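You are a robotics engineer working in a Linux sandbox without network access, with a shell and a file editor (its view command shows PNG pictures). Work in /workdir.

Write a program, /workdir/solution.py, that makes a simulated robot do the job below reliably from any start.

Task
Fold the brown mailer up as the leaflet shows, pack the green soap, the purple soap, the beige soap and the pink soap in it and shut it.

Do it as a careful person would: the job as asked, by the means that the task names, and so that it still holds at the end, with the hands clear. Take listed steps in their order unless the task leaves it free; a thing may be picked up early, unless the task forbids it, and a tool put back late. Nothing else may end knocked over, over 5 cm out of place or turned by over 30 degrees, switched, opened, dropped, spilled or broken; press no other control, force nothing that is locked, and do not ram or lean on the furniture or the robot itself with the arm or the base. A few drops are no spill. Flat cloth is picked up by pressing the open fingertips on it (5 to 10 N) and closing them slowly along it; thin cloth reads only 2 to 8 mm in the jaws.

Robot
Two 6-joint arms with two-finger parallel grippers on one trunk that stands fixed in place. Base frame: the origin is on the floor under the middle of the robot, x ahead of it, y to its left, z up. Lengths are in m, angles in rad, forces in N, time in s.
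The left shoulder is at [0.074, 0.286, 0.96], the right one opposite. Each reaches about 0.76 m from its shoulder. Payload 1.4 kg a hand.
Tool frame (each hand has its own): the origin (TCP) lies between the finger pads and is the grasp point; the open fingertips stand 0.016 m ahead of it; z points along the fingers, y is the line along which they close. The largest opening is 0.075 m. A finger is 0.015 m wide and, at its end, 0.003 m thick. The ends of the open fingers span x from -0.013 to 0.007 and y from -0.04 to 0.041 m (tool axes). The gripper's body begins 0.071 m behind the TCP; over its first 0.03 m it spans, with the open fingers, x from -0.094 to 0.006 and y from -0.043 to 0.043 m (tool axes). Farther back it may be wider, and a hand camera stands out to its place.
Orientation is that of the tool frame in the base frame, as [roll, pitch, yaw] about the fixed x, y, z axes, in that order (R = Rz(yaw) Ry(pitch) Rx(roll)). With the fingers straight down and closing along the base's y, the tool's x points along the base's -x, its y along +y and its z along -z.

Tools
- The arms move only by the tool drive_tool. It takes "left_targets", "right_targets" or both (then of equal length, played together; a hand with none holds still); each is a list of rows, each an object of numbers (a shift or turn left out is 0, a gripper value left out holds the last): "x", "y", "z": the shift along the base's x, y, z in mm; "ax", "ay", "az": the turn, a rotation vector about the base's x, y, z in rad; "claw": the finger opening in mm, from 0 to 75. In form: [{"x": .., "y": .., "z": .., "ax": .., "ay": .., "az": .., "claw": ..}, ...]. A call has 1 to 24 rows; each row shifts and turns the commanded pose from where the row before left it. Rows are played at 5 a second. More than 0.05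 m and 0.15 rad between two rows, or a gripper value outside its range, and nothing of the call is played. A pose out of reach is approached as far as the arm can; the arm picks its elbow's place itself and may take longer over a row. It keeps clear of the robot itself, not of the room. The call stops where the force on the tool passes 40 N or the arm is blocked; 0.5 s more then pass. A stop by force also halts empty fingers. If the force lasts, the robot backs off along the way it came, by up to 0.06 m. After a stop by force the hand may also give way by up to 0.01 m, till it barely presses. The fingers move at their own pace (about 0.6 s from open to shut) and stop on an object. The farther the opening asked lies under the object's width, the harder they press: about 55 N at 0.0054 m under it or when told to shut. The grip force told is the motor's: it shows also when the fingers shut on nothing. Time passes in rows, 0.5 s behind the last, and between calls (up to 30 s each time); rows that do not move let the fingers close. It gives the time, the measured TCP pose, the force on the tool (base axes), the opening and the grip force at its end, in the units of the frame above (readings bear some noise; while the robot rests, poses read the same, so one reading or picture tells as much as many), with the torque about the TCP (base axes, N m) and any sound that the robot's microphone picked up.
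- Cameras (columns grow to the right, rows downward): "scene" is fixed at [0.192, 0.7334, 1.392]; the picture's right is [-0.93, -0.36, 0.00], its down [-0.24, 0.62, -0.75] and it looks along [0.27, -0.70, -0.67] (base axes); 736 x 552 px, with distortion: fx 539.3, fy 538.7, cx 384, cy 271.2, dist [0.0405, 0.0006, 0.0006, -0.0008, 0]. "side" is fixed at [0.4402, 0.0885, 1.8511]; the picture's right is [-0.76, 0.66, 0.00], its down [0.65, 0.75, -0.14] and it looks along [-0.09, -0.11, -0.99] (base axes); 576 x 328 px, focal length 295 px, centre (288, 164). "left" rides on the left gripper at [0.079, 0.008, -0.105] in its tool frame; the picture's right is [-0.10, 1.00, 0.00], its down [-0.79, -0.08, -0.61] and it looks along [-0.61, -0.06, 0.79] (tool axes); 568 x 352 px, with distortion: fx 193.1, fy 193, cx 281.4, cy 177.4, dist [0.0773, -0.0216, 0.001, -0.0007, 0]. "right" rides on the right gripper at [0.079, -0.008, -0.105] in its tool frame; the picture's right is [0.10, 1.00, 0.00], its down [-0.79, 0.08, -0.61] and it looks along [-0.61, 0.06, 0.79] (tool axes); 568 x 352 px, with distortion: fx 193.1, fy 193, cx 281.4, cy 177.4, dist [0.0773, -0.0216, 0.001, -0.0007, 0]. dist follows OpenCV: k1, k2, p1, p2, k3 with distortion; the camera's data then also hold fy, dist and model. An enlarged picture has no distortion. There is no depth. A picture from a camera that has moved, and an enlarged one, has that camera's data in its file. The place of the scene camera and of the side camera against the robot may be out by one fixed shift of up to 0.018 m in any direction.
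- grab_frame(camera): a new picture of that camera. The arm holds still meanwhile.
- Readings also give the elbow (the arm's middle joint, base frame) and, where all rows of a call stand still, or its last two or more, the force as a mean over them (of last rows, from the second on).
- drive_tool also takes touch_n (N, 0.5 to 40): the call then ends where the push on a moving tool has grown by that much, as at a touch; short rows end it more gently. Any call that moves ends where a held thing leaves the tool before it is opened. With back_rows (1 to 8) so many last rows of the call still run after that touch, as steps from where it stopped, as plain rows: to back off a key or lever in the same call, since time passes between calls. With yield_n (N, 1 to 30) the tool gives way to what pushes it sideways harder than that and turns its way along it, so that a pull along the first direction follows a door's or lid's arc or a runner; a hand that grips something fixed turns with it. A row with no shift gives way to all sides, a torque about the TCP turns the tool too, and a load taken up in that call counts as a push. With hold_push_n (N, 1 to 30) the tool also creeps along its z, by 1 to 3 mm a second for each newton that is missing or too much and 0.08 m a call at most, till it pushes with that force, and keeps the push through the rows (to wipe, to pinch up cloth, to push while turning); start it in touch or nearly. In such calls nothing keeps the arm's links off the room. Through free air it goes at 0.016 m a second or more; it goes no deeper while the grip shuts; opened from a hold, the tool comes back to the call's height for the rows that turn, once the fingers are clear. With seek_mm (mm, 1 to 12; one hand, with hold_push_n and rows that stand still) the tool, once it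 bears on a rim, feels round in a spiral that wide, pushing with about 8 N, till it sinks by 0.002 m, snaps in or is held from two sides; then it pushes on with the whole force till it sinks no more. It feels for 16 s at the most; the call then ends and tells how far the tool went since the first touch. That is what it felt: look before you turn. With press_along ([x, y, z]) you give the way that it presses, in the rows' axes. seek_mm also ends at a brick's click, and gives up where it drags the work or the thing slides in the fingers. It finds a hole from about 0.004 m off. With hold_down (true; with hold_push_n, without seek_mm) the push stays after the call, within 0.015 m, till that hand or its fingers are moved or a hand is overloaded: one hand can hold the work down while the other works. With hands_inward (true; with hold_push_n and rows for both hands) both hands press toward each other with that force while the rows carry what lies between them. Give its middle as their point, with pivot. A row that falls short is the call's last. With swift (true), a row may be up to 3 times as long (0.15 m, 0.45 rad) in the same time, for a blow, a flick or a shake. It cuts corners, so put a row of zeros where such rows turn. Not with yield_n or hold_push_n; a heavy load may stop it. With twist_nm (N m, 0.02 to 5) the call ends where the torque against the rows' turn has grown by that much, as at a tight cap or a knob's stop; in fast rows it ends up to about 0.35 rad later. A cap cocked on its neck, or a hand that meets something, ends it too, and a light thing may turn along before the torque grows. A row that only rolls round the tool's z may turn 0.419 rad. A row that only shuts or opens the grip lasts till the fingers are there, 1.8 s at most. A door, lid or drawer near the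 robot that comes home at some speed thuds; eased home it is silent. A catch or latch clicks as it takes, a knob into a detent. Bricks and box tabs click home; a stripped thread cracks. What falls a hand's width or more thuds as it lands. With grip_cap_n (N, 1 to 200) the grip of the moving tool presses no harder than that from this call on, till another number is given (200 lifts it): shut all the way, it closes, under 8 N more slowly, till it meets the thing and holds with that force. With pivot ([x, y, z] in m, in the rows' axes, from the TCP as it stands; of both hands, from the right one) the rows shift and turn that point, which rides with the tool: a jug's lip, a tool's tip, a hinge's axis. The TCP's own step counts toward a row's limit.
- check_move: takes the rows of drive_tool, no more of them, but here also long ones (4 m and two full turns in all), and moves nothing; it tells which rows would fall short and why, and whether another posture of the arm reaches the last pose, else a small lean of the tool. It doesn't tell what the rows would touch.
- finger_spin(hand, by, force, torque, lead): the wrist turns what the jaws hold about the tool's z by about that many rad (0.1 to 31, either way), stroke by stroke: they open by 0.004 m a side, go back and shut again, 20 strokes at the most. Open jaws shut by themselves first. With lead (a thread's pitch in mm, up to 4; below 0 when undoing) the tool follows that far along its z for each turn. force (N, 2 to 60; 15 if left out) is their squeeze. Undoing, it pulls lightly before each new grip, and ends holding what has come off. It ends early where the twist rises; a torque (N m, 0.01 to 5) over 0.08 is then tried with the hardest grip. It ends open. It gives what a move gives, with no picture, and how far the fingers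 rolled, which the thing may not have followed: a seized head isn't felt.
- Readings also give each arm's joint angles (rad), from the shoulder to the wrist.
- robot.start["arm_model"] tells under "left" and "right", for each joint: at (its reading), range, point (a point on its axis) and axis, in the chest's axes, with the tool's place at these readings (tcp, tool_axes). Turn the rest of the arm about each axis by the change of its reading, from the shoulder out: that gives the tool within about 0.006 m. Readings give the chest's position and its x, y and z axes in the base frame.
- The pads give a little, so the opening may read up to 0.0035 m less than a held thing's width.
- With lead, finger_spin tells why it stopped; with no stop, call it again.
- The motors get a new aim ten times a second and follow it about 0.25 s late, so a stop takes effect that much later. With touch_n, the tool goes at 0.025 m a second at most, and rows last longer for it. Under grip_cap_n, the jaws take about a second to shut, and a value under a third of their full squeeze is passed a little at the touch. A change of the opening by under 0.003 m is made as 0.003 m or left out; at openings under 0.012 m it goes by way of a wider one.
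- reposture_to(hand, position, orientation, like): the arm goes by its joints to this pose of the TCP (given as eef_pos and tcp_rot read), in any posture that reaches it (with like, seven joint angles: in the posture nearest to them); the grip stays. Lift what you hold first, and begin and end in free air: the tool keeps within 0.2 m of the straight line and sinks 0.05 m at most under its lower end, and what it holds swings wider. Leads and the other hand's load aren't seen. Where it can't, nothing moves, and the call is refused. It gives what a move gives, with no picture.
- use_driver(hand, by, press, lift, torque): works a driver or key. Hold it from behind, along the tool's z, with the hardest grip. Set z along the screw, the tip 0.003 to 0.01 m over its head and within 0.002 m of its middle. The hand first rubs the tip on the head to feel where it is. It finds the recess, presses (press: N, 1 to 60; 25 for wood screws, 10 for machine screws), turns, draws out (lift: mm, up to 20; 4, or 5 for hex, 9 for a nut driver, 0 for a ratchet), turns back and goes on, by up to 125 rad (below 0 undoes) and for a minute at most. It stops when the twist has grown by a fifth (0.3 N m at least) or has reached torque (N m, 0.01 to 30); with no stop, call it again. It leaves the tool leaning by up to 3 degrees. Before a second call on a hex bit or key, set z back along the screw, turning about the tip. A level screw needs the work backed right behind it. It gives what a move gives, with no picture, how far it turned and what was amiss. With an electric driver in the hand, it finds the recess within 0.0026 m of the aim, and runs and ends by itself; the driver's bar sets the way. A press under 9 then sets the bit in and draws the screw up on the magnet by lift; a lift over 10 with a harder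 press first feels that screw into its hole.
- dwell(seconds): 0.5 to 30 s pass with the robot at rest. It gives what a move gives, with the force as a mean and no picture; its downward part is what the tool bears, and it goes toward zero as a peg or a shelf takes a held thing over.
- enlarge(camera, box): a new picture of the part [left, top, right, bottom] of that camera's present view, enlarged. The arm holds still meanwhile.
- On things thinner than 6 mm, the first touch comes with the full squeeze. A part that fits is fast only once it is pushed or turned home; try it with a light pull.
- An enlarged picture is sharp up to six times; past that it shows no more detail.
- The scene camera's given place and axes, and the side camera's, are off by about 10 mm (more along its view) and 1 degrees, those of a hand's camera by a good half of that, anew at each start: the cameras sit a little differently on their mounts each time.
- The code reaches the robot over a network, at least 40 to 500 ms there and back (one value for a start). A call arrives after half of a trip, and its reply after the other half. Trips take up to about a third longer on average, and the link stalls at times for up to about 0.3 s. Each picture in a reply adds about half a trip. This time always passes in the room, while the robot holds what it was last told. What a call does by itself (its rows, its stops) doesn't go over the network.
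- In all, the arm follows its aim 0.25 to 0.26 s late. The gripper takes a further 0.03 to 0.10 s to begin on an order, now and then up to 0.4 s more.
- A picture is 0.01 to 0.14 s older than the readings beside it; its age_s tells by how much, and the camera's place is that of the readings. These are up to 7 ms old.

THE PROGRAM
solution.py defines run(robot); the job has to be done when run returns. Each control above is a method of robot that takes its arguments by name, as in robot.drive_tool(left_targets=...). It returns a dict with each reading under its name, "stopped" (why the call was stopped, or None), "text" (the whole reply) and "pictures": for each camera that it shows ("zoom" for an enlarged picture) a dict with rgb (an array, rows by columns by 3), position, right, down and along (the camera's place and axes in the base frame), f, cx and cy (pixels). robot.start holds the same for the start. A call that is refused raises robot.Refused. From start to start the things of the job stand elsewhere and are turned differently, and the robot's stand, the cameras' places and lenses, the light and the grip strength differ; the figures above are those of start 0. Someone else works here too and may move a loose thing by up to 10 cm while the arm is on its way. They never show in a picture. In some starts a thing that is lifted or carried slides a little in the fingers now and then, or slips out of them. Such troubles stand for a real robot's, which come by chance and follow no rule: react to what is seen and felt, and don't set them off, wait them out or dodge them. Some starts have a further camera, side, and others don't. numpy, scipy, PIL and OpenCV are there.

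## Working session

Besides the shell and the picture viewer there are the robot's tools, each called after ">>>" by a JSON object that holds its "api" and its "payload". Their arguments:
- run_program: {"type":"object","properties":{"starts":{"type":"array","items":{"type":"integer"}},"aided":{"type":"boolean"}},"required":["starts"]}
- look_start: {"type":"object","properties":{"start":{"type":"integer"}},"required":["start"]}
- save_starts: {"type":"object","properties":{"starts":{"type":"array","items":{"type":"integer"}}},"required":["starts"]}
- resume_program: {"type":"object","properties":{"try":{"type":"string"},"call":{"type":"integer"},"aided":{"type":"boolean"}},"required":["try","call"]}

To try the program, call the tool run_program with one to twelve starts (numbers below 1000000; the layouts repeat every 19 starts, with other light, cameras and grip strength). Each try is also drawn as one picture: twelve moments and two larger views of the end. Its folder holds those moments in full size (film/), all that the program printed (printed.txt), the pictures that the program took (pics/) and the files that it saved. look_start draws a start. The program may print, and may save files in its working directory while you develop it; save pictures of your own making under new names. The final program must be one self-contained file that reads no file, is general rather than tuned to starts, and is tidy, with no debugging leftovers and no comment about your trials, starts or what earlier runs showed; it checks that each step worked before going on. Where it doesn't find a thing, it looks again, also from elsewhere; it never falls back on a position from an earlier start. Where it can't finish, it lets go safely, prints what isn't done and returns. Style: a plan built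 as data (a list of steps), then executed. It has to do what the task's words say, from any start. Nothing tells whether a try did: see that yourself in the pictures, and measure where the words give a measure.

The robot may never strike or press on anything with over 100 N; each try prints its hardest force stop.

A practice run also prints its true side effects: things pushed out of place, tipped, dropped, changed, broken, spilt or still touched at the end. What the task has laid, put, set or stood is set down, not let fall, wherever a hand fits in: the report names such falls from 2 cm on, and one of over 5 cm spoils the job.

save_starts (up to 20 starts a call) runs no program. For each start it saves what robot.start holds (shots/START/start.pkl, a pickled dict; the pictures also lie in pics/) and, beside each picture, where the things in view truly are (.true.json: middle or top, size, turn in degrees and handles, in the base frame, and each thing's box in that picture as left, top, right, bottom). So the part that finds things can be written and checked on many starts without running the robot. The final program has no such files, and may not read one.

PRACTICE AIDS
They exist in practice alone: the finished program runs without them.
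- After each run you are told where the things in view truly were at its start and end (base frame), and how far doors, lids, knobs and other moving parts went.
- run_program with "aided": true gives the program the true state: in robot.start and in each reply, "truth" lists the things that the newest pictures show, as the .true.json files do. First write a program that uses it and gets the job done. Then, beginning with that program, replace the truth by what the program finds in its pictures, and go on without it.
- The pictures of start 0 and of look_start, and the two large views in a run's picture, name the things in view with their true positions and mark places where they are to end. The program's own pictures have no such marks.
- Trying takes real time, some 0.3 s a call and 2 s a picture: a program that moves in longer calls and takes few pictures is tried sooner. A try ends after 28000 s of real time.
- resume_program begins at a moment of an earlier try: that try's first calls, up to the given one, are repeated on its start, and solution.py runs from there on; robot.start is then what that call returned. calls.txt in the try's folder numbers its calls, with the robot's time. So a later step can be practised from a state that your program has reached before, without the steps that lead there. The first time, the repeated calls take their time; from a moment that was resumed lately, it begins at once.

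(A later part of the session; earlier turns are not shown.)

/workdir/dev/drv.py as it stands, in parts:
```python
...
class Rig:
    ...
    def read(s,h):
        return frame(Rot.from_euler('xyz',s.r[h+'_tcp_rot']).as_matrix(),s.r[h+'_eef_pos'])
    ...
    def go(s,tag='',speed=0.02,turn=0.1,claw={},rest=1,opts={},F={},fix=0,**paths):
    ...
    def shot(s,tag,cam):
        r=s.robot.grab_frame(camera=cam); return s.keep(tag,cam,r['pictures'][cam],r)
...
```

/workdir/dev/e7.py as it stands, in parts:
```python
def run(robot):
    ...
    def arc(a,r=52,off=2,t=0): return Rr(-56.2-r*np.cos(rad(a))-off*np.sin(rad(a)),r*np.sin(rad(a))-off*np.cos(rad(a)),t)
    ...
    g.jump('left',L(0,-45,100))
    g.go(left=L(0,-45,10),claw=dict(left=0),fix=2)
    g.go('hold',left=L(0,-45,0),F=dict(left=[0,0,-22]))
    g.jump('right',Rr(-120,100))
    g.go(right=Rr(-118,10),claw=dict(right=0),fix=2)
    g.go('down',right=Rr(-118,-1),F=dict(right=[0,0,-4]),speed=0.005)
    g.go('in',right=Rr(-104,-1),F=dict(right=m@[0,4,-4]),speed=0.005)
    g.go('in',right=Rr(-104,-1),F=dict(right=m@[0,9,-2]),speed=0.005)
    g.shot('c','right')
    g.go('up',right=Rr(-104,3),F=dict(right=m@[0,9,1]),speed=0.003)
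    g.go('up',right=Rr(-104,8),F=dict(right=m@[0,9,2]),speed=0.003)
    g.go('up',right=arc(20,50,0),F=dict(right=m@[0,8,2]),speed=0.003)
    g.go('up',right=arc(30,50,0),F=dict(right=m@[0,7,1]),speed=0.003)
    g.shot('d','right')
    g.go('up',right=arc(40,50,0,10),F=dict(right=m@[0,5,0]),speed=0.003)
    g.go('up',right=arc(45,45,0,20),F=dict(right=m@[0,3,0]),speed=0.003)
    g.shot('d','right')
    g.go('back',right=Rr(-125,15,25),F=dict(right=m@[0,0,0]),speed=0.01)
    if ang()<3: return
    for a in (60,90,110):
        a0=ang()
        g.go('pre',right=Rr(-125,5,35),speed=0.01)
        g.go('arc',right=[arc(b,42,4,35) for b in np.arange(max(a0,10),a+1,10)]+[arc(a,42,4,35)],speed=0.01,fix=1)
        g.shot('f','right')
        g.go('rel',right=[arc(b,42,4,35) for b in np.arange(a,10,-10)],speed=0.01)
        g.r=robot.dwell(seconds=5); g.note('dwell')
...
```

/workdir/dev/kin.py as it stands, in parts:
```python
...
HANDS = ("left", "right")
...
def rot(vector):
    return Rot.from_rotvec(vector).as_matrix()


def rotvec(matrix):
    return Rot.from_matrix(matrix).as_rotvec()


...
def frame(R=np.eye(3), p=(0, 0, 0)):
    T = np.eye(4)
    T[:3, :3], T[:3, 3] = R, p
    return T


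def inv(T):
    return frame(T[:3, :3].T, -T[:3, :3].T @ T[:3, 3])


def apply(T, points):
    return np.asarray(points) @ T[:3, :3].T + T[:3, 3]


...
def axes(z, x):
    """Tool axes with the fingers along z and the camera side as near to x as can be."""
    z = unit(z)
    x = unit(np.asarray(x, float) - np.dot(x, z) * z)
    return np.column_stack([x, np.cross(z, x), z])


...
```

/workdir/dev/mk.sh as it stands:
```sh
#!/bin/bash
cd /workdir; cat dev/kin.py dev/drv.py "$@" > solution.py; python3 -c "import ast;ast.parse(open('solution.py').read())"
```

>>> {"api": "run_program", "payload": {"starts": [1], "aided": true}}

```text
start 1: the program ran to its end; ended at 26 s after 20 calls; force stops 0; side effects: sampler is still touched; picture: runs/015_start1/film.png
truly, at the start (base frame, m): brown mailer middle [0.437, 0.117, 0.741], turned -19.0 degrees; green soap middle [0.524, -0.123, 0.754], turned -177.0 degrees; brown mailer inside top [0.439, 0.121, 0.742], turned -19.0 degrees; purple soap middle [0.447, -0.133, 0.754], turned -174.0 degrees; beige soap middle [0.533, -0.194, 0.754], turned -171.0 degrees; pink soap middle [0.456, -0.204, 0.754], turned -168.0 degrees; brown mailer left front ear middle [0.308, 0.077, 0.741], turned to -0.0 degrees (shut 90.0, open 0.0); brown mailer left wall top middle [0.303, 0.164, 0.741], turned to 0.0 degrees (shut 90.0, open 0.0); brown mailer left inner wall middle [0.276, 0.174, 0.741], turned to 0.0 degrees (shut 90.0, open 0.0); brown mailer left outer wall middle [0.33, 0.155, 0.741], turned to -0.0 degrees (shut 90.0, open 0.0); brown mailer front wall middle [0.41, 0.04, 0.741], turned to 0.0 degrees (shut 90.0, open 0.0); brown mailer left back ear middle [0.362, 0.23, 0.741], turned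 to 0.0 degrees (shut 90.0, open 0.0); brown mailer back wall middle [0.465, 0.195, 0.741], turned to -0.0 degrees (shut 90.0, open 0.0); brown mailer right front ear middle [0.513, 0.005, 0.741], turned to -0.0 degrees (shut 90.0, open 0.0); brown mailer left lid wing middle [0.401, 0.305, 0.741], turned to 0.0 degrees (shut 90.0, open 0.0); brown mailer right outer wall middle [0.545, 0.08, 0.741], turned to -0.0 degrees (shut 90.0, open 0.0)
truly, at the end (base frame, m): brown mailer middle [0.437, 0.117, 0.741], turned -19.0 degrees; green soap middle [0.524, -0.123, 0.754], turned -177.0 degrees; brown mailer inside top [0.439, 0.121, 0.742], turned -19.0 degrees; purple soap middle [0.447, -0.133, 0.754], turned -174.0 degrees; beige soap middle [0.533, -0.194, 0.754], turned -171.0 degrees; pink soap middle [0.456, -0.204, 0.754], turned -168.0 degrees; brown mailer front wall middle [0.41, 0.04, 0.741], turned to 0.5 degrees (shut 90.0, open 0.0); brown mailer left front ear middle [0.308, 0.077, 0.741], turned to 0.0 degrees (shut 90.0, open 0.0); brown mailer back wall middle [0.465, 0.195, 0.741], turned to -0.0 degrees (shut 90.0, open 0.0); brown mailer right outer wall middle [0.544, 0.08, 0.741], turned to 0.0 degrees (shut 90.0, open 0.0); brown mailer left outer wall middle [0.33, 0.155, 0.741], turned to 0.0 degrees (shut 90.0, open 0.0); brown mailer right front ear middle [0.513, 0.005, 0.741], turned to 0.0 degrees (shut 90.0, open 0.0); brown mailer right wall top middle [0.572, 0.07, 0.741], turned to -0.0 degrees (shut 90.0, open 0.0); brown mailer left wall top middle [0.303, 0.164, 0.741], turned to -0.0 degrees (shut 90.0, open 0.0); brown mailer right back ear middle [0.567, 0.158, 0.741], turned to -0.0 degrees (shut 90.0, open 0.0); brown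 mailer left back ear middle [0.362, 0.23, 0.741], turned to 0.0 degrees (shut 90.0, open 0.0)
truly, parts that move: brown mailer left front ear turns from 90 (shut) to 0 (open) degrees: -0 at the start, -0 to -0 on the way, 0 at the end; brown mailer left wall top turns from 90 (shut) to 0 (open) degrees: 0 at the start, 0 to 0 on the way, -0 at the end; brown mailer left inner wall turns from 90 (shut) to 0 (open) degrees: 0 at the start, 0 to 0 on the way, 0 at the end; brown mailer left outer wall turns from 90 (shut) to 0 (open) degrees: -0 at the start, -0 to -0 on the way, 0 at the end; brown mailer front wall turns from 90 (shut) to 0 (open) degrees: 0 at the start, 0 to 15.6 on the way, 0.5 at the end; brown mailer left back ear turns from 90 (shut) to 0 (open) degrees: 0 at the start, 0 to 0 on the way, 0 at the end; brown mailer back wall turns from 90 (shut) to 0 (open) degrees: -0 at the start, -0 to -0 on the way, -0 at the end; brown mailer right front ear turns from 90 (shut) to 0 (open) degrees: -0 at the start, -0 to -0 on the way, 0 at the end
[jump] t=1.2 l: e[-5.5 14.4 -5.6] a[5.5 3.3 3.1] F[ 0.5 -3.4  0.5] w75.0 [0.437, 0.117, 0.741] -19.0 0
[] t=3.1 l: e[-0.   0.3 -0.6] a[ 0.3 -0.4 -0.1] F[-0.3 -1.9 -1.1] w0.0 [0.437, 0.117, 0.741] -19.0 0
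[hold] t=4.5 l: e[ 0.5  3.4 -5.5] a[ 1.5 -0.5 -0.6] F[  0.6  -2.1 -21.9] w0.0 [0.437, 0.117, 0.741] -19.0 0
[jump] t=6.3 r: e[-11.1  -3.4   5.5] a[0.1 1.2 3.4] F[ 1.3  0.4 -1. ] w75.0 [0.437, 0.117, 0.741] -19.0 0
[] t=9.2 r: e[0.5 0.2 0.4] a[-0.  -0.2  0. ] F[ 0.3  0.8 -4.1] w0.0 [0.437, 0.117, 0.741] -19.0 0
[down] t=10.6 r: e[-3.6 -1.7  0.3] a[-0.4  0.6  0. ] F[-0.4  1.6 -8.4] w0.0 [0.437, 0.117, 0.741] -19.0 0
[in] t=12.1 r: e[-0.8  3.   1.4] a[ 0.4  0.1 -0.5] F[ 0.3  3.8 -5. ] w0.0 [0.437, 0.117, 0.741] -19.0 0
[in] t=13.5 r: e[1.1 3.4 1.7] a[ 0.6 -0.3 -0.2] F[ 3.   6.8 -2.2] w0.0 [0.437, 0.117, 0.741] -19.0 0
[up] t=15.3 r: e[ 1.9  3.8 -0.2] a[ 0.8 -0.5  0.3] F[3.5 6.3 5.7] w0.0 [0.437, 0.117, 0.741] -19.0 0
[up] t=16.8 r: e[ 2.2  4.  -3.8] a[ 0.9 -0.5  0.1] F[3.4 6.3 7.5] w0.0 fw=1 [0.437, 0.117, 0.741] -19.0 0
[up] t=18.4 r: e[ 1.9  3.3 -7.7] a[ 0.6 -0.1 -0.1] F[3.3 5.4 8.1] w0.0 fw=7 [0.437, 0.117, 0.741] -19.0 0
[up] t=19.9 r: e[ 0.5  2.2 -8.3] a[0.2 0.  0. ] F[2.3 5.2 5.7] w0.0 fw=15 [0.437, 0.117, 0.741] -19.0 0
[up] t=21.6 r: e[13.  27.2  5.1] a[ 5.8 -3.3  0.1] F[ 0.3 -1.   5.2] w0.0 [0.437, 0.117, 0.741] -19.0 0
[up] t=23.1 r: e[ 6.  11.4  1.1] a[ 2.6 -1.4  0. ] F[ 0.2 -1.   4.6] w0.0 [0.437, 0.117, 0.741] -19.0 0
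[back] t=25.2 r: e[-5.6 -4.5 -9.8] a[-1.   1.2  0. ] F[ 0.2 -1.9  5.6] w0.0 [0.437, 0.117, 0.741] -19.0 0
```

```bash
cd /workdir && python3 - <<'E'
s=open('dev/e7.py').read()
a=s.index("    g.shot('c'"); b=s.index("    g.go('back'")
s=s[:a]+"""    g.go('up',right=[arc(20,50,0),arc(30,50,0),arc(40,50,0)],F=dict(right=m@[0,10,3]),speed=0.012,rest=2)
    g.shot('d','right')
    g.go('up',right=[arc(50,45,0,10),arc(55,40,0,20)],F=dict(right=m@[0,3,0]),speed=0.01)
    g.shot('d','right')
"""+s[b:]
open('dev/e7.py','w').write(s)
E
dev/mk.sh dev/e7.py
```

```text
(no output)
```

>>> {"api": "resume_program", "payload": {"try": "015_start1", "call": 0, "aided": true}}

```text
refused: call: 1 to 20 in that try
```

>>> {"api": "resume_program", "payload": {"try": "015_start1", "call": 1, "aided": true}}

```text
start 1: the program ran to its end; ended at 95 s after 38 calls; force stops 0; side effects: sampler is still touched; picture: runs/016_start1/film.png
truly, at the start (base frame, m): brown mailer middle [0.437, 0.117, 0.741], turned -19.0 degrees; green soap middle [0.524, -0.123, 0.754], turned -177.0 degrees; brown mailer inside top [0.439, 0.121, 0.742], turned -19.0 degrees; purple soap middle [0.447, -0.133, 0.754], turned -174.0 degrees; beige soap middle [0.533, -0.194, 0.754], turned -171.0 degrees; pink soap middle [0.456, -0.204, 0.754], turned -168.0 degrees; brown mailer left front ear middle [0.308, 0.077, 0.741], turned to -0.0 degrees (shut 90.0, open 0.0); brown mailer left wall top middle [0.303, 0.164, 0.741], turned to 0.0 degrees (shut 90.0, open 0.0); brown mailer left inner wall middle [0.276, 0.174, 0.741], turned to 0.0 degrees (shut 90.0, open 0.0); brown mailer left outer wall middle [0.33, 0.155, 0.741], turned to -0.0 degrees (shut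 90.0, open 0.0); brown mailer front wall middle [0.41, 0.04, 0.741], turned to 0.0 degrees (shut 90.0, open 0.0); brown mailer left back ear middle [0.362, 0.23, 0.741], turned to 0.0 degrees (shut 90.0, open 0.0); brown mailer back wall middle [0.465, 0.195, 0.741], turned to -0.0 degrees (shut 90.0, open 0.0); brown mailer right front ear middle [0.513, 0.005, 0.741], turned to -0.0 degrees (shut 90.0, open 0.0); brown mailer left lid wing middle [0.401, 0.305, 0.741], turned to 0.0 degrees (shut 90.0, open 0.0); brown mailer right outer wall middle [0.545, 0.08, 0.741], turned to -0.0 degrees (shut 90.0, open 0.0)
truly, at the end (base frame, m): brown mailer middle [0.444, 0.124, 0.741], turned -24.0 degrees; green soap middle [0.524, -0.123, 0.754], turned -177.0 degrees; brown mailer inside top [0.446, 0.128, 0.742], turned -24.0 degrees; purple soap middle [0.447, -0.133, 0.754], turned -174.0 degrees; beige soap middle [0.533, -0.194, 0.754], turned -171.0 degrees; pink soap middle [0.456, -0.204, 0.754], turned -168.0 degrees; brown mailer front wall middle [0.411, 0.05, 0.747], turned to 12.2 degrees (shut 90.0, open 0.0); brown mailer left front ear middle [0.312, 0.096, 0.746], turned to 0.0 degrees (shut 90.0, open 0.0); brown mailer back wall middle [0.478, 0.2, 0.741], turned to 0.0 degrees (shut 90.0, open 0.0); brown mailer left outer wall middle [0.341, 0.171, 0.741], turned to 0.0 degrees (shut 90.0, open 0.0); brown mailer right outer wall middle [0.548, 0.078, 0.741], turned to 0.3 degrees (shut 90.0, open 0.0); brown mailer right front ear middle [0.51, 0.006, 0.746], turned to -0.0 degrees (shut 90.0, open 0.0); brown mailer left wall top middle [0.314, 0.183, 0.741], turned to -0.0 degrees (shut 90.0, open 0.0); brown mailer right wall top middle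 [0.574, 0.066, 0.742], turned to 0.0 degrees (shut 90.0, open 0.0); brown mailer left back ear middle [0.378, 0.243, 0.741], turned to 0.0 degrees (shut 90.0, open 0.0); brown mailer right back ear middle [0.577, 0.154, 0.741], turned to 0.1 degrees (shut 90.0, open 0.0)
truly, parts that move: brown mailer left front ear turns from 90 (shut) to 0 (open) degrees: -0 at the start, -0 to -0 on the way, 0 at the end; brown mailer left wall top turns from 90 (shut) to 0 (open) degrees: 0 at the start, 0 to 0 on the way, -0 at the end; brown mailer left inner wall turns from 90 (shut) to 0 (open) degrees: 0 at the start, 0 to 0 on the way, 0 at the end; brown mailer left outer wall turns from 90 (shut) to 0 (open) degrees: -0 at the start, -0 to -0 on the way, 0 at the end; brown mailer front wall turns from 90 (shut) to 0 (open) degrees: 0 at the start, 0 to 31.3 on the way, 12.2 at the end; brown mailer left back ear turns from 90 (shut) to 0 (open) degrees: 0 at the start, 0 to 0 on the way, 0 at the end; brown mailer back wall turns from 90 (shut) to 0 (open) degrees: -0 at the start, -0 to -0 on the way, 0 at the end; brown mailer right front ear turns from 90 (shut) to 0 (open) degrees: -0 at the start, -0 to -0 on the way, -0 at the end
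.0 0
[] t=3.9 l: e[ 0.3  0.5 -0.8] a[ 0.2 -0.5  0.1] F[-0.6 -1.8 -1.3] w0.0 [0.437, 0.117, 0.741] -19.0 0
[hold] t=5.4 l: e[-2.6  4.8 -5.8] a[ 1.7  0.1 -0.5] F[  0.6  -2.3 -22. ] w0.0 [0.437, 0.117, 0.741] -19.0 0
[jump] t=7.1 r: e[-11.3  -2.    5.3] a[0.2 1.1 3.4] F[ 1.4  0.2 -0.5] w75.0 [0.437, 0.117, 0.741] -19.0 0
[] t=11.1 r: e[-0.4 -0.8 -0.6] a[0.  0.2 0. ] F[ 0.5  0.1 -0.6] w0.0 [0.437, 0.117, 0.741] -19.0 0
[down] t=12.5 r: e[-2.5 -3.4  0.2] a[-0.8  0.1 -0.1] F[-0.1  1.  -9.4] w0.0 [0.437, 0.117, 0.741] -19.0 0
[in] t=14.0 r: e[0.2 2.6 1.3] a[ 0.4 -0.1 -0.2] F[ 0.2  4.  -5. ] w0.0 [0.437, 0.117, 0.741] -19.0 0
[in] t=15.4 r: e[1.6 3.  1.5] a[ 0.6 -0.4 -0.2] F[ 2.4  6.9 -4.5] w0.0 [0.437, 0.117, 0.741] -19.0 0
[up] t=17.5 r: e[ 1.6  2.9 -2.7] a[ 0.9 -0.6  0.1] F[2.2 8.3 2.2] w0.0 fw=31 [0.437, 0.117, 0.741] -19.0 0
[up] t=19.6 r: e[ 7.6 12.9  1.2] a[ 2.5 -1.5  0.3] F[ 0.3 -0.8  4.6] w0.0 fw=10 [0.437, 0.117, 0.741] -19.0 0
[back] t=22.0 r: e[-3.7 -3.1 -7.8] a[-1.   1.   0.1] F[ 0.4 -1.7  5.5] w0.0 fw=10 [0.437, 0.117, 0.741] -19.0 0
[pre] t=23.8 r: e[-7.1 -3.8 -1.3] a[-0.2  2.7 -0.1] F[ 1.8  2.8 -2.1] w0.0 fw=10 [0.437, 0.117, 0.741] -19.0 0
[arc] t=27.5 r: e[ -5.5 -12.5 -12. ] a[-2.6  1.2 -0.7] F[-0.2  3.8  1.3] w0.0 fw=24 [0.437, 0.117, 0.741] -19.0 0
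[rel] t=29.7 r: e[-1.6 -3.6 -2.1] a[-0.7  0.4 -0.1] F[0.2 0.5 0.8] w0.0 fw=11 [0.437, 0.117, 0.741] -19.0 0
[dwell] t=35.3 r: e[-1.5 -3.6 -2.4] a[-0.5  0.5  0. ] F[0.2 0.7 0.2] w0.0 fw=11 [0.437, 0.117, 0.741] -19.0 0
[pre] t=37.1 r: e[ 0.3  1.5 -0.5] a[ 0.8 -0.4  0.1] F[-0.6 -3.   3.6] w0.0 fw=11 [0.437, 0.117, 0.741] -19.0 0
[arc] t=41.2 r: e[-10.4 -25.3 -16.7] a[-6.8  3.6 -1.8] F[ 1.1 10.2 -2. ] w0.0 fw=27 [0.439, 0.12, 0.741] -21.0 0
[rel] t=43.9 r: e[-0.4 -1.5  0.8] a[-0.   0.   0.1] F[0.2 0.4 0.1] w0.0 fw=12 [0.44, 0.121, 0.741] -21.0 0
[dwell] t=49.6 r: e[-0.7 -2.2 -0. ] a[-0.   0.   0.1] F[ 0.1  0.5 -0. ] w0.0 fw=12 [0.44, 0.121, 0.741] -21.0 0
[pre] t=51.3 r: e[ 0.8  1.9 -0.5] a[ 1.1 -0.2  0.1] F[-0.4 -2.5  2.6] w0.0 fw=12 [0.44, 0.121, 0.741] -21.0 0
[arc] t=55.8 r: e[-16.7 -30.6 -19.3] a[-9.   5.1 -1.6] F[ 2.2 11.9 -1.9] w0.0 fw=19 [0.444, 0.125, 0.741] -24.0 0
[rel] t=59.0 r: e[-1.7 -0.9  1.2] a[-0.2  0.2  0.1] F[ 0.3 -0.1  1. ] w0.0 fw=12 [0.444, 0.125, 0.741] -24.0 0
[dwell] t=64.6 r: e[-2.2 -1.5  0.4] a[-0.2  0.3  0. ] F[ 0.2 -0.1  0.8] w0.0 fw=12 [0.444, 0.125, 0.741] -24.0 0
[dwell] t=95.2 r: e[-3.6 -3.8 -2.4] a[-0.4  0.7  0. ] F[0.3 0.4 0.3] w0.0 fw=12 [0.444, 0.124, 0.741] -24.0 0
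```

```bash
cd /workdir && cat > dev/lib.py <<'E'
import sys,glob,pickle,numpy as np,cv2
from PIL import Image
def load(f):
    d=pickle.load(open(f[:-4]+'.pkl','rb')); d['pic']['rgb']=np.array(Image.open(f[:-4]+'.png').convert('RGB')); d['name']=f; return d
E
python3 - <<'E'
import sys; sys.path.insert(0,'/workdir/dev')
from lib import *
d=load('/workdir/runs/012_start2/001_w75_left.png'); print({k:v for k,v in d['pic'].items() if k!='rgb'}); print(d['r'])
W=Image.new('RGB',(1920,1000))
for j,s in enumerate((2,16)):
  for i,n in enumerate(('001_w75_left','004_w0_left')):
    im=np.array(Image.open(f'/workdir/runs/012_start{s}/{n}.png')).astype(float); im=(255*(im/255)**0.5).astype(np.uint8)
    box=(80,125,560,325) if i==0 else (200,135,370,285)
    im=Image.fromarray(im).crop(box); W.paste(im.resize((im.width*500//im.height,500),Image.BICUBIC),(i*1250,j*500))
W.save('/tmp/n.png')
E
```

```text
{'position': array([0.2911, 0.1085, 0.9159]), 'right': array([0.0912, 0.9955, 0.0262]), 'down': array([ 0.5722, -0.0739,  0.8168]), 'along': array([ 0.815 , -0.0595, -0.5764]), 'f': 193.1, 'cx': 281.4, 'cy': 177.4, 'fy': 193.0, 'dist': array([ 0.0773, -0.0216,  0.001 , -0.0007,  0.    ]), 'model': 'radial', 'age_s': 0.022}
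{'stopped': None, 'text': "time: 5.9\nleft_eef_pos: [0.3973, 0.1006, 0.8397]\nleft_tcp_rot: [-3.14, 0.298, -3.14]\nleft_ft_force: [-0.8, 0.5, 1.1]\nleft_mean force: [-0.7, 0.08, 1.72]\nleft_ft_torque: [0.05, 0.11, -0.07]\nleft_gripper_width: 0.075\nleft_grasp_force: 0.1\nleft_joint angles: [0.543, 0.475, 0.0, 1.794, 0.614, 1.723, 0.525]\nleft_elbow: [0.1811, 0.2269, 1.1951]\nright_eef_pos: [0.3266, -0.4223, 0.9364]\nright_tcp_rot: [-3.126, -0.005, 3.129]\nright_ft_force: [0.2, -0.5, 2.1]\nright_mean force: [-0.13, 0.04, 1.46]\nright_ft_torque: [-0.02, 0.08, -0.03]\nright_gripper_width: 0.075\nright_grasp_force: 0.1\nright_joint angles: [-0.368, 0.248, 0.0, 1.721, 1.173, 1.588, -0.356]\nright_elbow: [0.1388, -0.33, 1.2159]\nleft joints allow a turn about the tool's z of: [2.618, -1.571]\nchest position: [0.0, -0.0, 0.96]\nchest axes: [[1.0, 0.0, 0.0], [0.0, 1.0, 0.0], [0.0, 0.0, 1.0]]", 'time': 5.9, 'left_eef_pos': [0.3973, 0.1006, 0.8397], 'left_tcp_rot': [-3.14, 0.298, -3.14], 'left_ft_force': [-0.8, 0.5, 1.1], 'left_mean force': [-0.7, 0.08, 1.72], 'left_ft_torque': [0.05, 0.11, -0.07], 'left_gripper_width': 0.075, 'left_grasp_force': 0.1, 'left_joint angles': [0.543, 0.475, 0.0, 1.794, 0.614, 1.723, 0.525], 'left_elbow': [0.1811, 0.2269, 1.1951], 'right_eef_pos': [0.3266, -0.4223, 0.9364], 'right_tcp_rot': [-3.126, -0.005, 3.129], 'right_ft_force': [0.2, -0.5, 2.1], 'right_mean force': [-0.13, 0.04, 1.46], 'right_ft_torque': [-0.02, 0.08, -0.03], 'right_gripper_width': 0.075, 'right_grasp_force': 0.1, 'right_joint angles': [-0.368, 0.248, 0.0, 1.721, 1.173, 1.588, -0.356], 'right_elbow': [0.1388, -0.33, 1.2159], "left joints allow a turn about the tool's z of": [2.618, -1.571], 'chest position': [0.0, -0.0, 0.96], 'chest axes': [[1.0, 0.0, 0.0], [0.0, 1.0, 0.0], [0.0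, 0.0, 1.0]], 'truth': [{'name': 'brown mailer', 'centre': [0.356, 0.137, 0.741], 'size': [0.174, 0.112, 0.002], 'yaw': -114.0, 'tilt': 0, 'foot_top_z': [0.74, 0.742]}, {'name': 'green soap', 'centre': [0.367, -0.236, 0.754], 'size': [0.052, 0.04, 0.02], 'yaw': -153.0, 'tilt': 0, 'foot_top_z': [0.744, 0.764]}, {'name': 'brown mailer inside', 'top': [0.359, 0.136, 0.742], 'size': [0.132, 0.086], 'yaw': -114.0}, {'name': 'purple soap', 'centre': [0.301, -0.276, 0.754], 'size': [0.052, 0.04, 0.02], 'yaw': -150.0, 'tilt': 0, 'foot_top_z': [0.744, 0.764]}, {'name': 'beige soap', 'centre': [0.405, -0.297, 0.754], 'size': [0.052, 0.04, 0.02], 'yaw': -147.0, 'tilt': 0, 'foot_top_z': [0.744, 0.764]}, {'name': 'pink soap', 'centre': [0.338, -0.338, 0.754], 'size': [0.052, 0.04, 0.02], 'yaw': -144.0, 'tilt': 0, 'foot_top_z': [0.744, 0.764]}, {'name': 'brown mailer back wall', 'centre': [0.431, 0.104, 0.741], 'moves': 'turns', 'axis': [-0.41, -0.91, 0.0], 'pivot': [0.407, 0.114, 0.741], 'now': -0.0, 'shut_open': [90.0, 0.0]}, {'name': 'brown mailer right back ear', 'centre': [0.386, 0.005, 0.741], 'handles': [[0.374, -0.011, 0.741]], 'moves': 'turns', 'axis': [-0.91, 0.41, 0.0], 'pivot': [0.397, 0.027, 0.741], 'now': 0.0, 'shut_open': [90.0, 0.0]}, {'name': 'brown mailer right outer wall', 'centre': [0.31, 0.034, 0.741], 'moves': 'turns', 'axis': [-0.91, 0.41, 0.0], 'pivot': [0.32, 0.058, 0.741], 'now': -0.0, 'shut_open': [90.0, 0.0]}, {'name': 'brown mailer lid', 'centre': [0.505, 0.071, 0.741], 'moves': 'turns', 'axis': [-0.41, -0.91, 0.0], 'pivot': [0.455, 0.093, 0.741], 'now': -0.0, 'shut_open': [90.0, 0.0]}, {'name': 'brown mailer right wall top', 'centre': [0.298, 0.007, 0.741], 'moves': 'turns', 'axis': [-0.91, 0.41, 0.0], 'pivot': [0.299, 0.01, 0.741], 'now': 0.0, 'shut_open':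 [90.0, 0.0]}, {'name': 'brown mailer left back ear', 'centre': [0.474, 0.204, 0.741], 'handles': [[0.478, 0.223, 0.741]], 'moves': 'turns', 'axis': [0.91, -0.41, 0.0], 'pivot': [0.466, 0.18, 0.741], 'now': 0.0, 'shut_open': [90.0, 0.0]}, {'name': 'brown mailer front wall', 'centre': [0.281, 0.171, 0.741], 'moves': 'turns', 'axis': [0.41, 0.91, 0.0], 'pivot': [0.304, 0.16, 0.741], 'now': 0.0, 'shut_open': [90.0, 0.0]}, {'name': 'brown mailer right lid wing', 'centre': [0.468, -0.018, 0.741], 'handles': [[0.472, -0.038, 0.741]], 'moves': 'turns', 'axis': [-0.91, 0.41, 0.0], 'pivot': [0.473, 0.001, 0.741], 'now': 0.0, 'shut_open': [90.0, 0.0]}, {'name': 'brown mailer left outer wall', 'centre': [0.402, 0.241, 0.741], 'moves': 'turns', 'axis': [0.91, -0.41, 0.0], 'pivot': [0.391, 0.217, 0.741], 'now': -0.0, 'shut_open': [90.0, 0.0]}, {'name': 'brown mailer right inner wall', 'centre': [0.286, -0.019, 0.741], 'handles': [[0.279, -0.036, 0.741]], 'moves': 'turns', 'axis': [-0.91, 0.41, 0.0], 'pivot': [0.297, 0.004, 0.741], 'now': 0.0, 'shut_open': [90.0, 0.0]}]}
```

View /tmp/n.png

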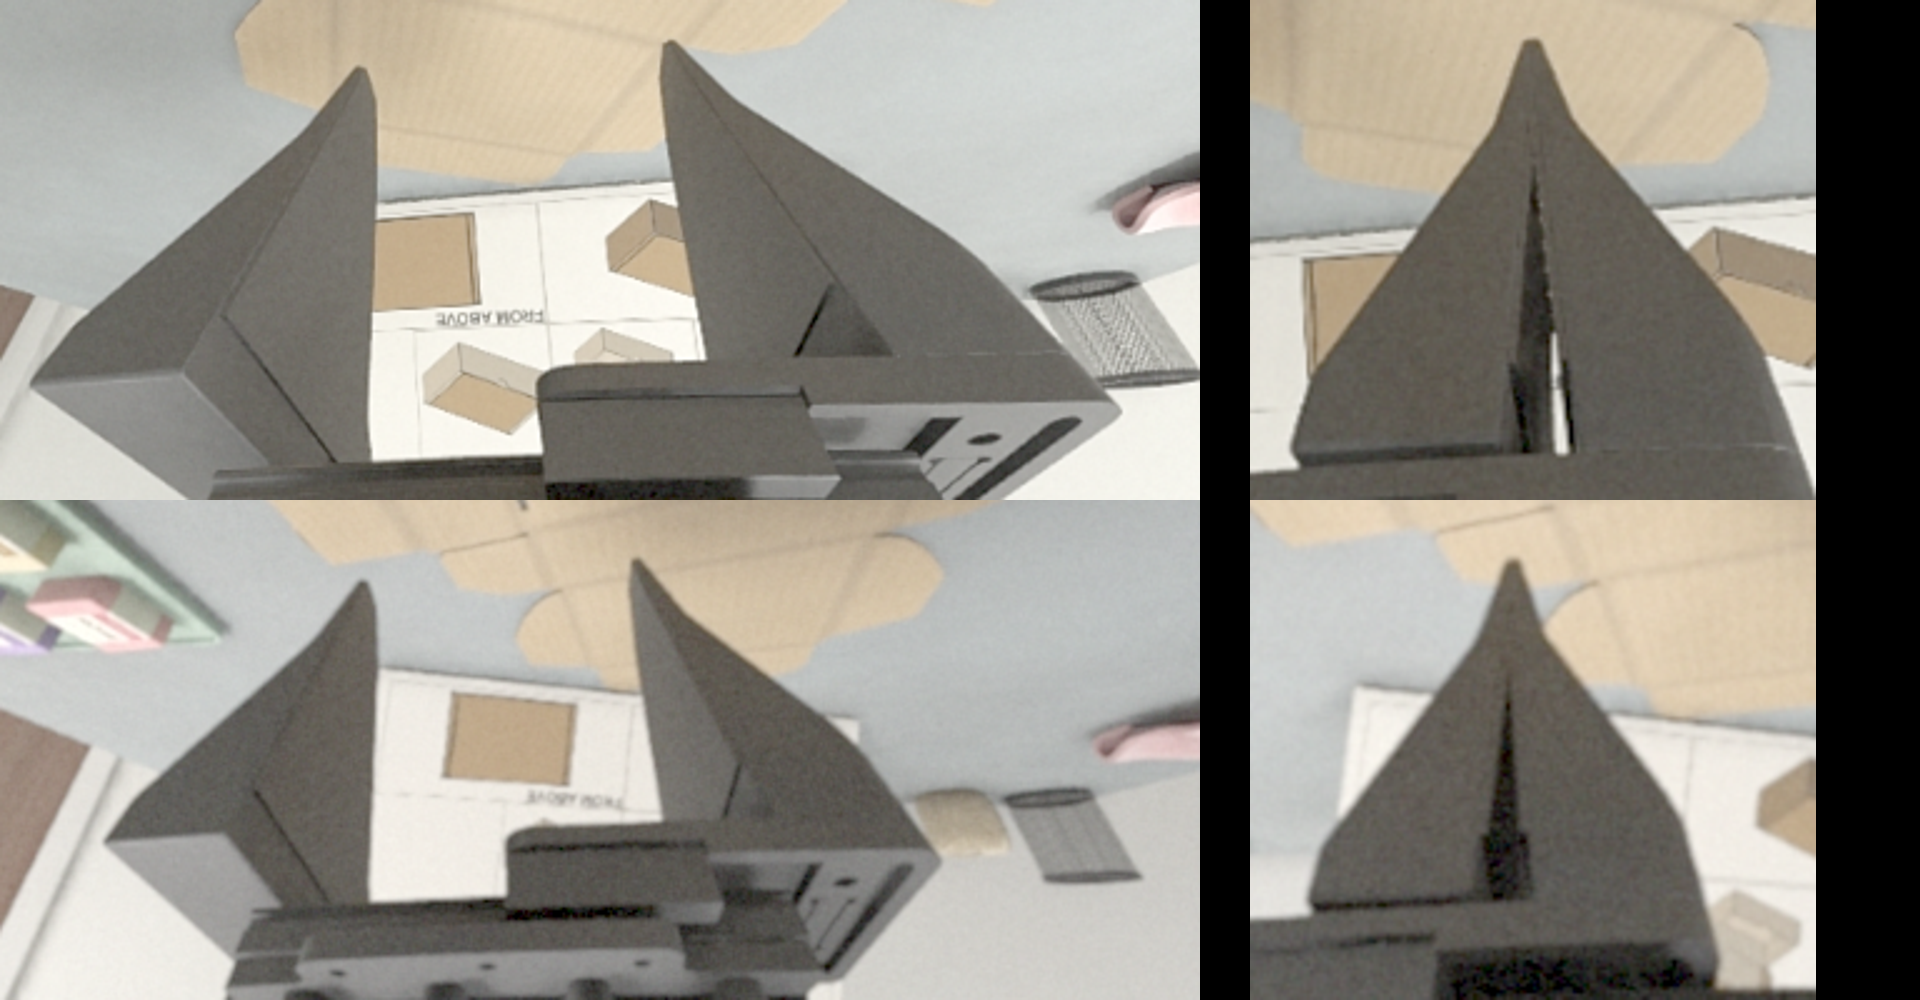

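```bash
cd /workdir && cat > dev/cam.py <<'E'


class View:
    """A picture with its lens and the pose (camera to base) that came with it."""

    def __init__(self, picture):
        self.rgb = np.asarray(picture["rgb"])[..., :3].astype(np.float32)
        self.size = np.array(self.rgb.shape[1::-1])
        self.focal = np.array([picture["f"], picture.get("fy", picture["f"])])
        self.centre = np.array([picture["cx"], picture["cy"]])
        self.dist = np.asarray(picture.get("dist", np.zeros(5)), float)
        turn = Rot.from_matrix(np.column_stack([picture[k] for k in ("right", "down", "along")])).as_matrix()
        self.pose = frame(turn, picture["position"])

    def pixels(self, p):
        """Pixels of points given in the camera's axes; those that it can't see land far outside."""
        k1, k2, p1, p2, k3 = self.dist
        depth = np.maximum(p[..., 2], 1e-4)
        x, y = p[..., 0] / depth, p[..., 1] / depth
        r2 = np.minimum(x * x + y * y, 3.2)
        gain = 1 + r2 * (k1 + r2 * (k2 + r2 * k3))
        u = x * gain + 2 * p1 * x * y + p2 * (r2 + 2 * x * x)
        v = y * gain + 2 * p2 * x * y + p1 * (r2 + 2 * y * y)
        return np.clip(np.stack([u, v], -1), -20, 20) * self.focal + self.centre

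    def project(self, points, pose=None):
        return self.pixels(apply(inv(self.pose if pose is None else pose), points))

    def rays(self, uv):
        """Directions in the camera's axes through these pixels."""
        K = np.array([[self.focal[0], 0, self.centre[0]], [0, self.focal[1], self.centre[1]], [0, 0, 1]])
        xy = cv2.undistortPoints(np.asarray(uv, float).reshape(-1, 1, 2), K, self.dist)[:, 0]
        return np.column_stack([xy, np.ones(len(xy))])

    def on_level(self, uv, z):
        """Where the rays through these pixels meet the level plane at height z."""
        ways = self.rays(uv) @ self.pose[:3, :3].T
        return self.pose[:3, 3] + ways * ((z - self.pose[2, 3]) / np.minimum(ways[:, 2:], -1e-6))

    def holds(self, uv, border=2):
        return np.all((uv >= border) & (uv <= self.size - 1 - border), -1)


def sample(image, uv):
    uv = np.atleast_2d(uv).astype(np.float32)
    grid = uv if uv.ndim == 3 else uv[None]
    out = cv2.remap(image, grid[..., 0], grid[..., 1], cv2.INTER_LINEAR, borderMode=cv2.BORDER_REPLICATE)
    return out if uv.ndim == 3 else out[0]


def nudge(T, d):
    """T shifted by d[:3] and turned by d[3:] in its own axes."""
    return T @ frame(rot(d[3:6]), d[:3])


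def peak(score, steps):
    """For each row of score, the place of its highest value between the steps, and that value."""
    i = np.clip(score.argmax(1), 1, score.shape[1] - 2)
    a, b, c = (np.take_along_axis(score, (i + k)[:, None], 1)[:, 0] for k in (-1, 0, 1))
    part = np.clip(0.5 * (a - c) / np.minimum(a - 2 * b + c, -1e-9), -1, 1)
    return steps[i] + part * (steps[1] - steps[0]), b
E
cat > dev/lib.py <<'E'
import sys,glob,pickle,numpy as np,cv2,os
from PIL import Image
from scipy.optimize import least_squares
from scipy import ndimage
np.set_printoptions(suppress=True,linewidth=200,precision=2)
for _f in os.environ.get('MODS','kin cam').split(): exec(compile(open(f'/workdir/dev/{_f}.py').read(),f'/workdir/dev/{_f}.py','exec'))
rad,deg=np.radians,np.degrees
def load(f):
    d=pickle.load(open(f[:-4]+'.pkl','rb')); d['pic']['rgb']=np.array(Image.open(f[:-4]+'.png').convert('RGB')); d['name']=f; return d
def reading(r,h): return frame(Rot.from_euler('xyz',r[h+'_tcp_rot']).as_matrix(),r[h+'_eef_pos'])
def montage(ims,out='/tmp/m.png',cols=3):
    h=max(i.shape[0] for i in ims); w=max(i.shape[1] for i in ims); W=np.zeros((h*((len(ims)+cols-1)//cols),w*cols,3),np.uint8)
    for k,i in enumerate(ims): W[k//cols*h:k//cols*h+i.shape[0],k%cols*w:k%cols*w+i.shape[1]]=np.clip(i,0,255)
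    Image.fromarray(W).save(out)
E
cat > /tmp/f1.py <<'E'
import sys; sys.path.insert(0,'/workdir/dev')
from lib import *
sets=[]
for s in (2,11,16):
  for h in HANDS:
    P=[]
    for w in (75,50,25,0):
        d=load(glob.glob(f'/workdir/runs/012_start{s}/*_w{w}_{h}.png')[0]); v=View(d['pic']); g=v.rgb.max(2); g=cv2.GaussianBlur(g,(0,0),0.7)
        dark=np.median(g[-25:,200:360]); lab,n=ndimage.label(g<75); m=lab==np.bincount(lab[-20:,200:360].ravel())[1:].argmax()+1
        nom=inv(reading(d['r'],h))@v.pose; wd=d['r'][h+'_gripper_width']
        for side in (-1,1):
            a=v.project(np.array([[0.006,side*wd/2,0.016]]),nom)[0]
            ys,xs=np.nonzero(m); k=(np.abs(xs-a[0])<(18 if w==25 else 30)); top=ys[k].min(); x0=xs[k&(ys<=top+1)].mean()
            if w==25:
                k=(xs-v.project(np.array([[0.006,0,0.016]]),nom)[0,0])*side>0; k&=np.abs(xs-a[0])<25; top=ys[k].min(); x0=xs[k&(ys<=top+1)].mean()
            st=np.arange(-3,3.1,0.5); pr=sample(g,np.c_[np.full(len(st),x0),top+st]); o,_=peak((-np.gradient(pr))[None],st); apex=np.array([x0,top+o[0]])
            pts=[]; x=int(round(x0))
            for y in range(top+2,top+125):
                if not m[y,x]:
                    c=[xx for xx in range(x-3,x+4) if m[y,xx]]
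                    if not c: break
                    x=c[0]
                while 0<x+side<567 and m[y,x+side]: x+=side
                pr=sample(g,np.c_[x+side*st,np.full(len(st),y)]); o,b=peak(np.gradient(pr)[None],st)
                if b[0]>4: pts.append([x+side*o[0],y])
            P.append((v,wd,side,apex,np.array(pts)))
    sets.append((s,h,nom,P))
    print(s,h,np.round(nom[:3,3]*1e3,2),rotvec(nom[:3,:3]).round(4).tolist(),dark)
def plane(v,T,uv):
    w=v.rays(uv)@T[:3,:3].T; return T[:3,3]+w*((0.006-T[0,3])/w[:,:1])
def prof(z,k): return np.interp(z,[-0.08,k[0],k[1],0.02],[k[2],k[3],k[4],k[5]])
def res(x,full=False):
    k=x[:6]; out=[]; pl=[]
    for i,(s,h,nom,P) in enumerate(sets):
        d=x[6+6*i:12+6*i]; T=nudge(nom,d); out.append(d/np.r_[[0.005]*3,[0.01]*3])
        for v,wd,side,apex,pts in P:
            p=plane(v,T,pts); y=p[:,1]*side-wd/2; e=(y-prof(p[:,2],k))/0.0003; e=np.where(pts[:,1]-apex[1]<88,e,0); out.append(e); pl.append(np.c_[p[:,2],y,y-prof(p[:,2],k)]*1e3)
            out.append((plane(v,T,apex[None])[:,2]-0.016)/0.00015)
    return pl if full else np.concatenate(out)
x=np.r_[-0.043,-0.011,0.035,0.027,0.007,0.001,np.zeros(36)]
x=least_squares(res,x,loss='soft_l1',x_scale=0.001).x; x=least_squares(res,x,loss='cauchy',x_scale=0.001).x
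print(x[:6]*1e3); print(x[6:].reshape(6,6)*np.r_[[1e3]*3,[57.3]*3])
pl=np.vstack(res(x,True)); im=np.full((900,1500,3),255,np.uint8)
for z,y,e in pl:
    cv2.circle(im,(int(1250+z*15),int(550-y*15)),1,(0,0,200),-1); cv2.circle(im,(int(1250+z*15),int(750-e*100)),1,(200,0,0),-1)
for z in range(-70,20,10): cv2.putText(im,str(z),(1250+z*15,890),0,0.5,(0,0,0)); cv2.line(im,(1250+z*15,0),(1250+z*15,880),(200,200,200))
for e in(-1,0,1): cv2.line(im,(0,750+100*e),(1500,750+100*e),(200,200,200))
Image.fromarray(im).save('/tmp/n.png')
pickle.dump({(s,h):nudge(nom,x[6+6*i:12+6*i]) for i,(s,h,nom,P) in enumerate(sets)},open('/tmp/mounts.pkl','wb'))
E
time python3 /tmp/f1.py
```

```text
2 left [  79.      7.84 -104.28] [-0.4964, -0.5495, 1.6012] 35.362648
2 right [  79.43   -6.   -104.64] [-0.5326, -0.4845, 1.4163] 53.38352
11 left [  79.52    8.13 -104.56] [-0.4944, -0.5471, 1.6012] 35.05416
11 right [  80.61   -8.4  -104.66] [-0.533, -0.4846, 1.4138] 37.54096
16 left [  79.3     8.36 -104.41] [-0.4948, -0.548, 1.602] 25.63118
16 right [  80.29   -7.51 -104.88] [-0.532, -0.485, 1.4147] 54.56688
[-46.71 -10.14  28.17  21.6    6.36   1.02]
[[-1.9   3.45 21.59  0.08 -0.12 -0.12]
 [-3.33 -3.58  9.81 -0.15 -0.25  0.07]
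 [-5.09 -2.8  13.45  0.36 -0.19  0.16]
 [ 3.77 -6.08  0.31  0.47  0.01  0.2 ]
 [ 1.61  1.78  6.05 -0.07 -0.21 -0.4 ]
 [-3.01  1.24 15.01  0.16  0.28  0.4 ]]
real	0m5.058s
user	0m8.192s
sys	0m0.132s
```

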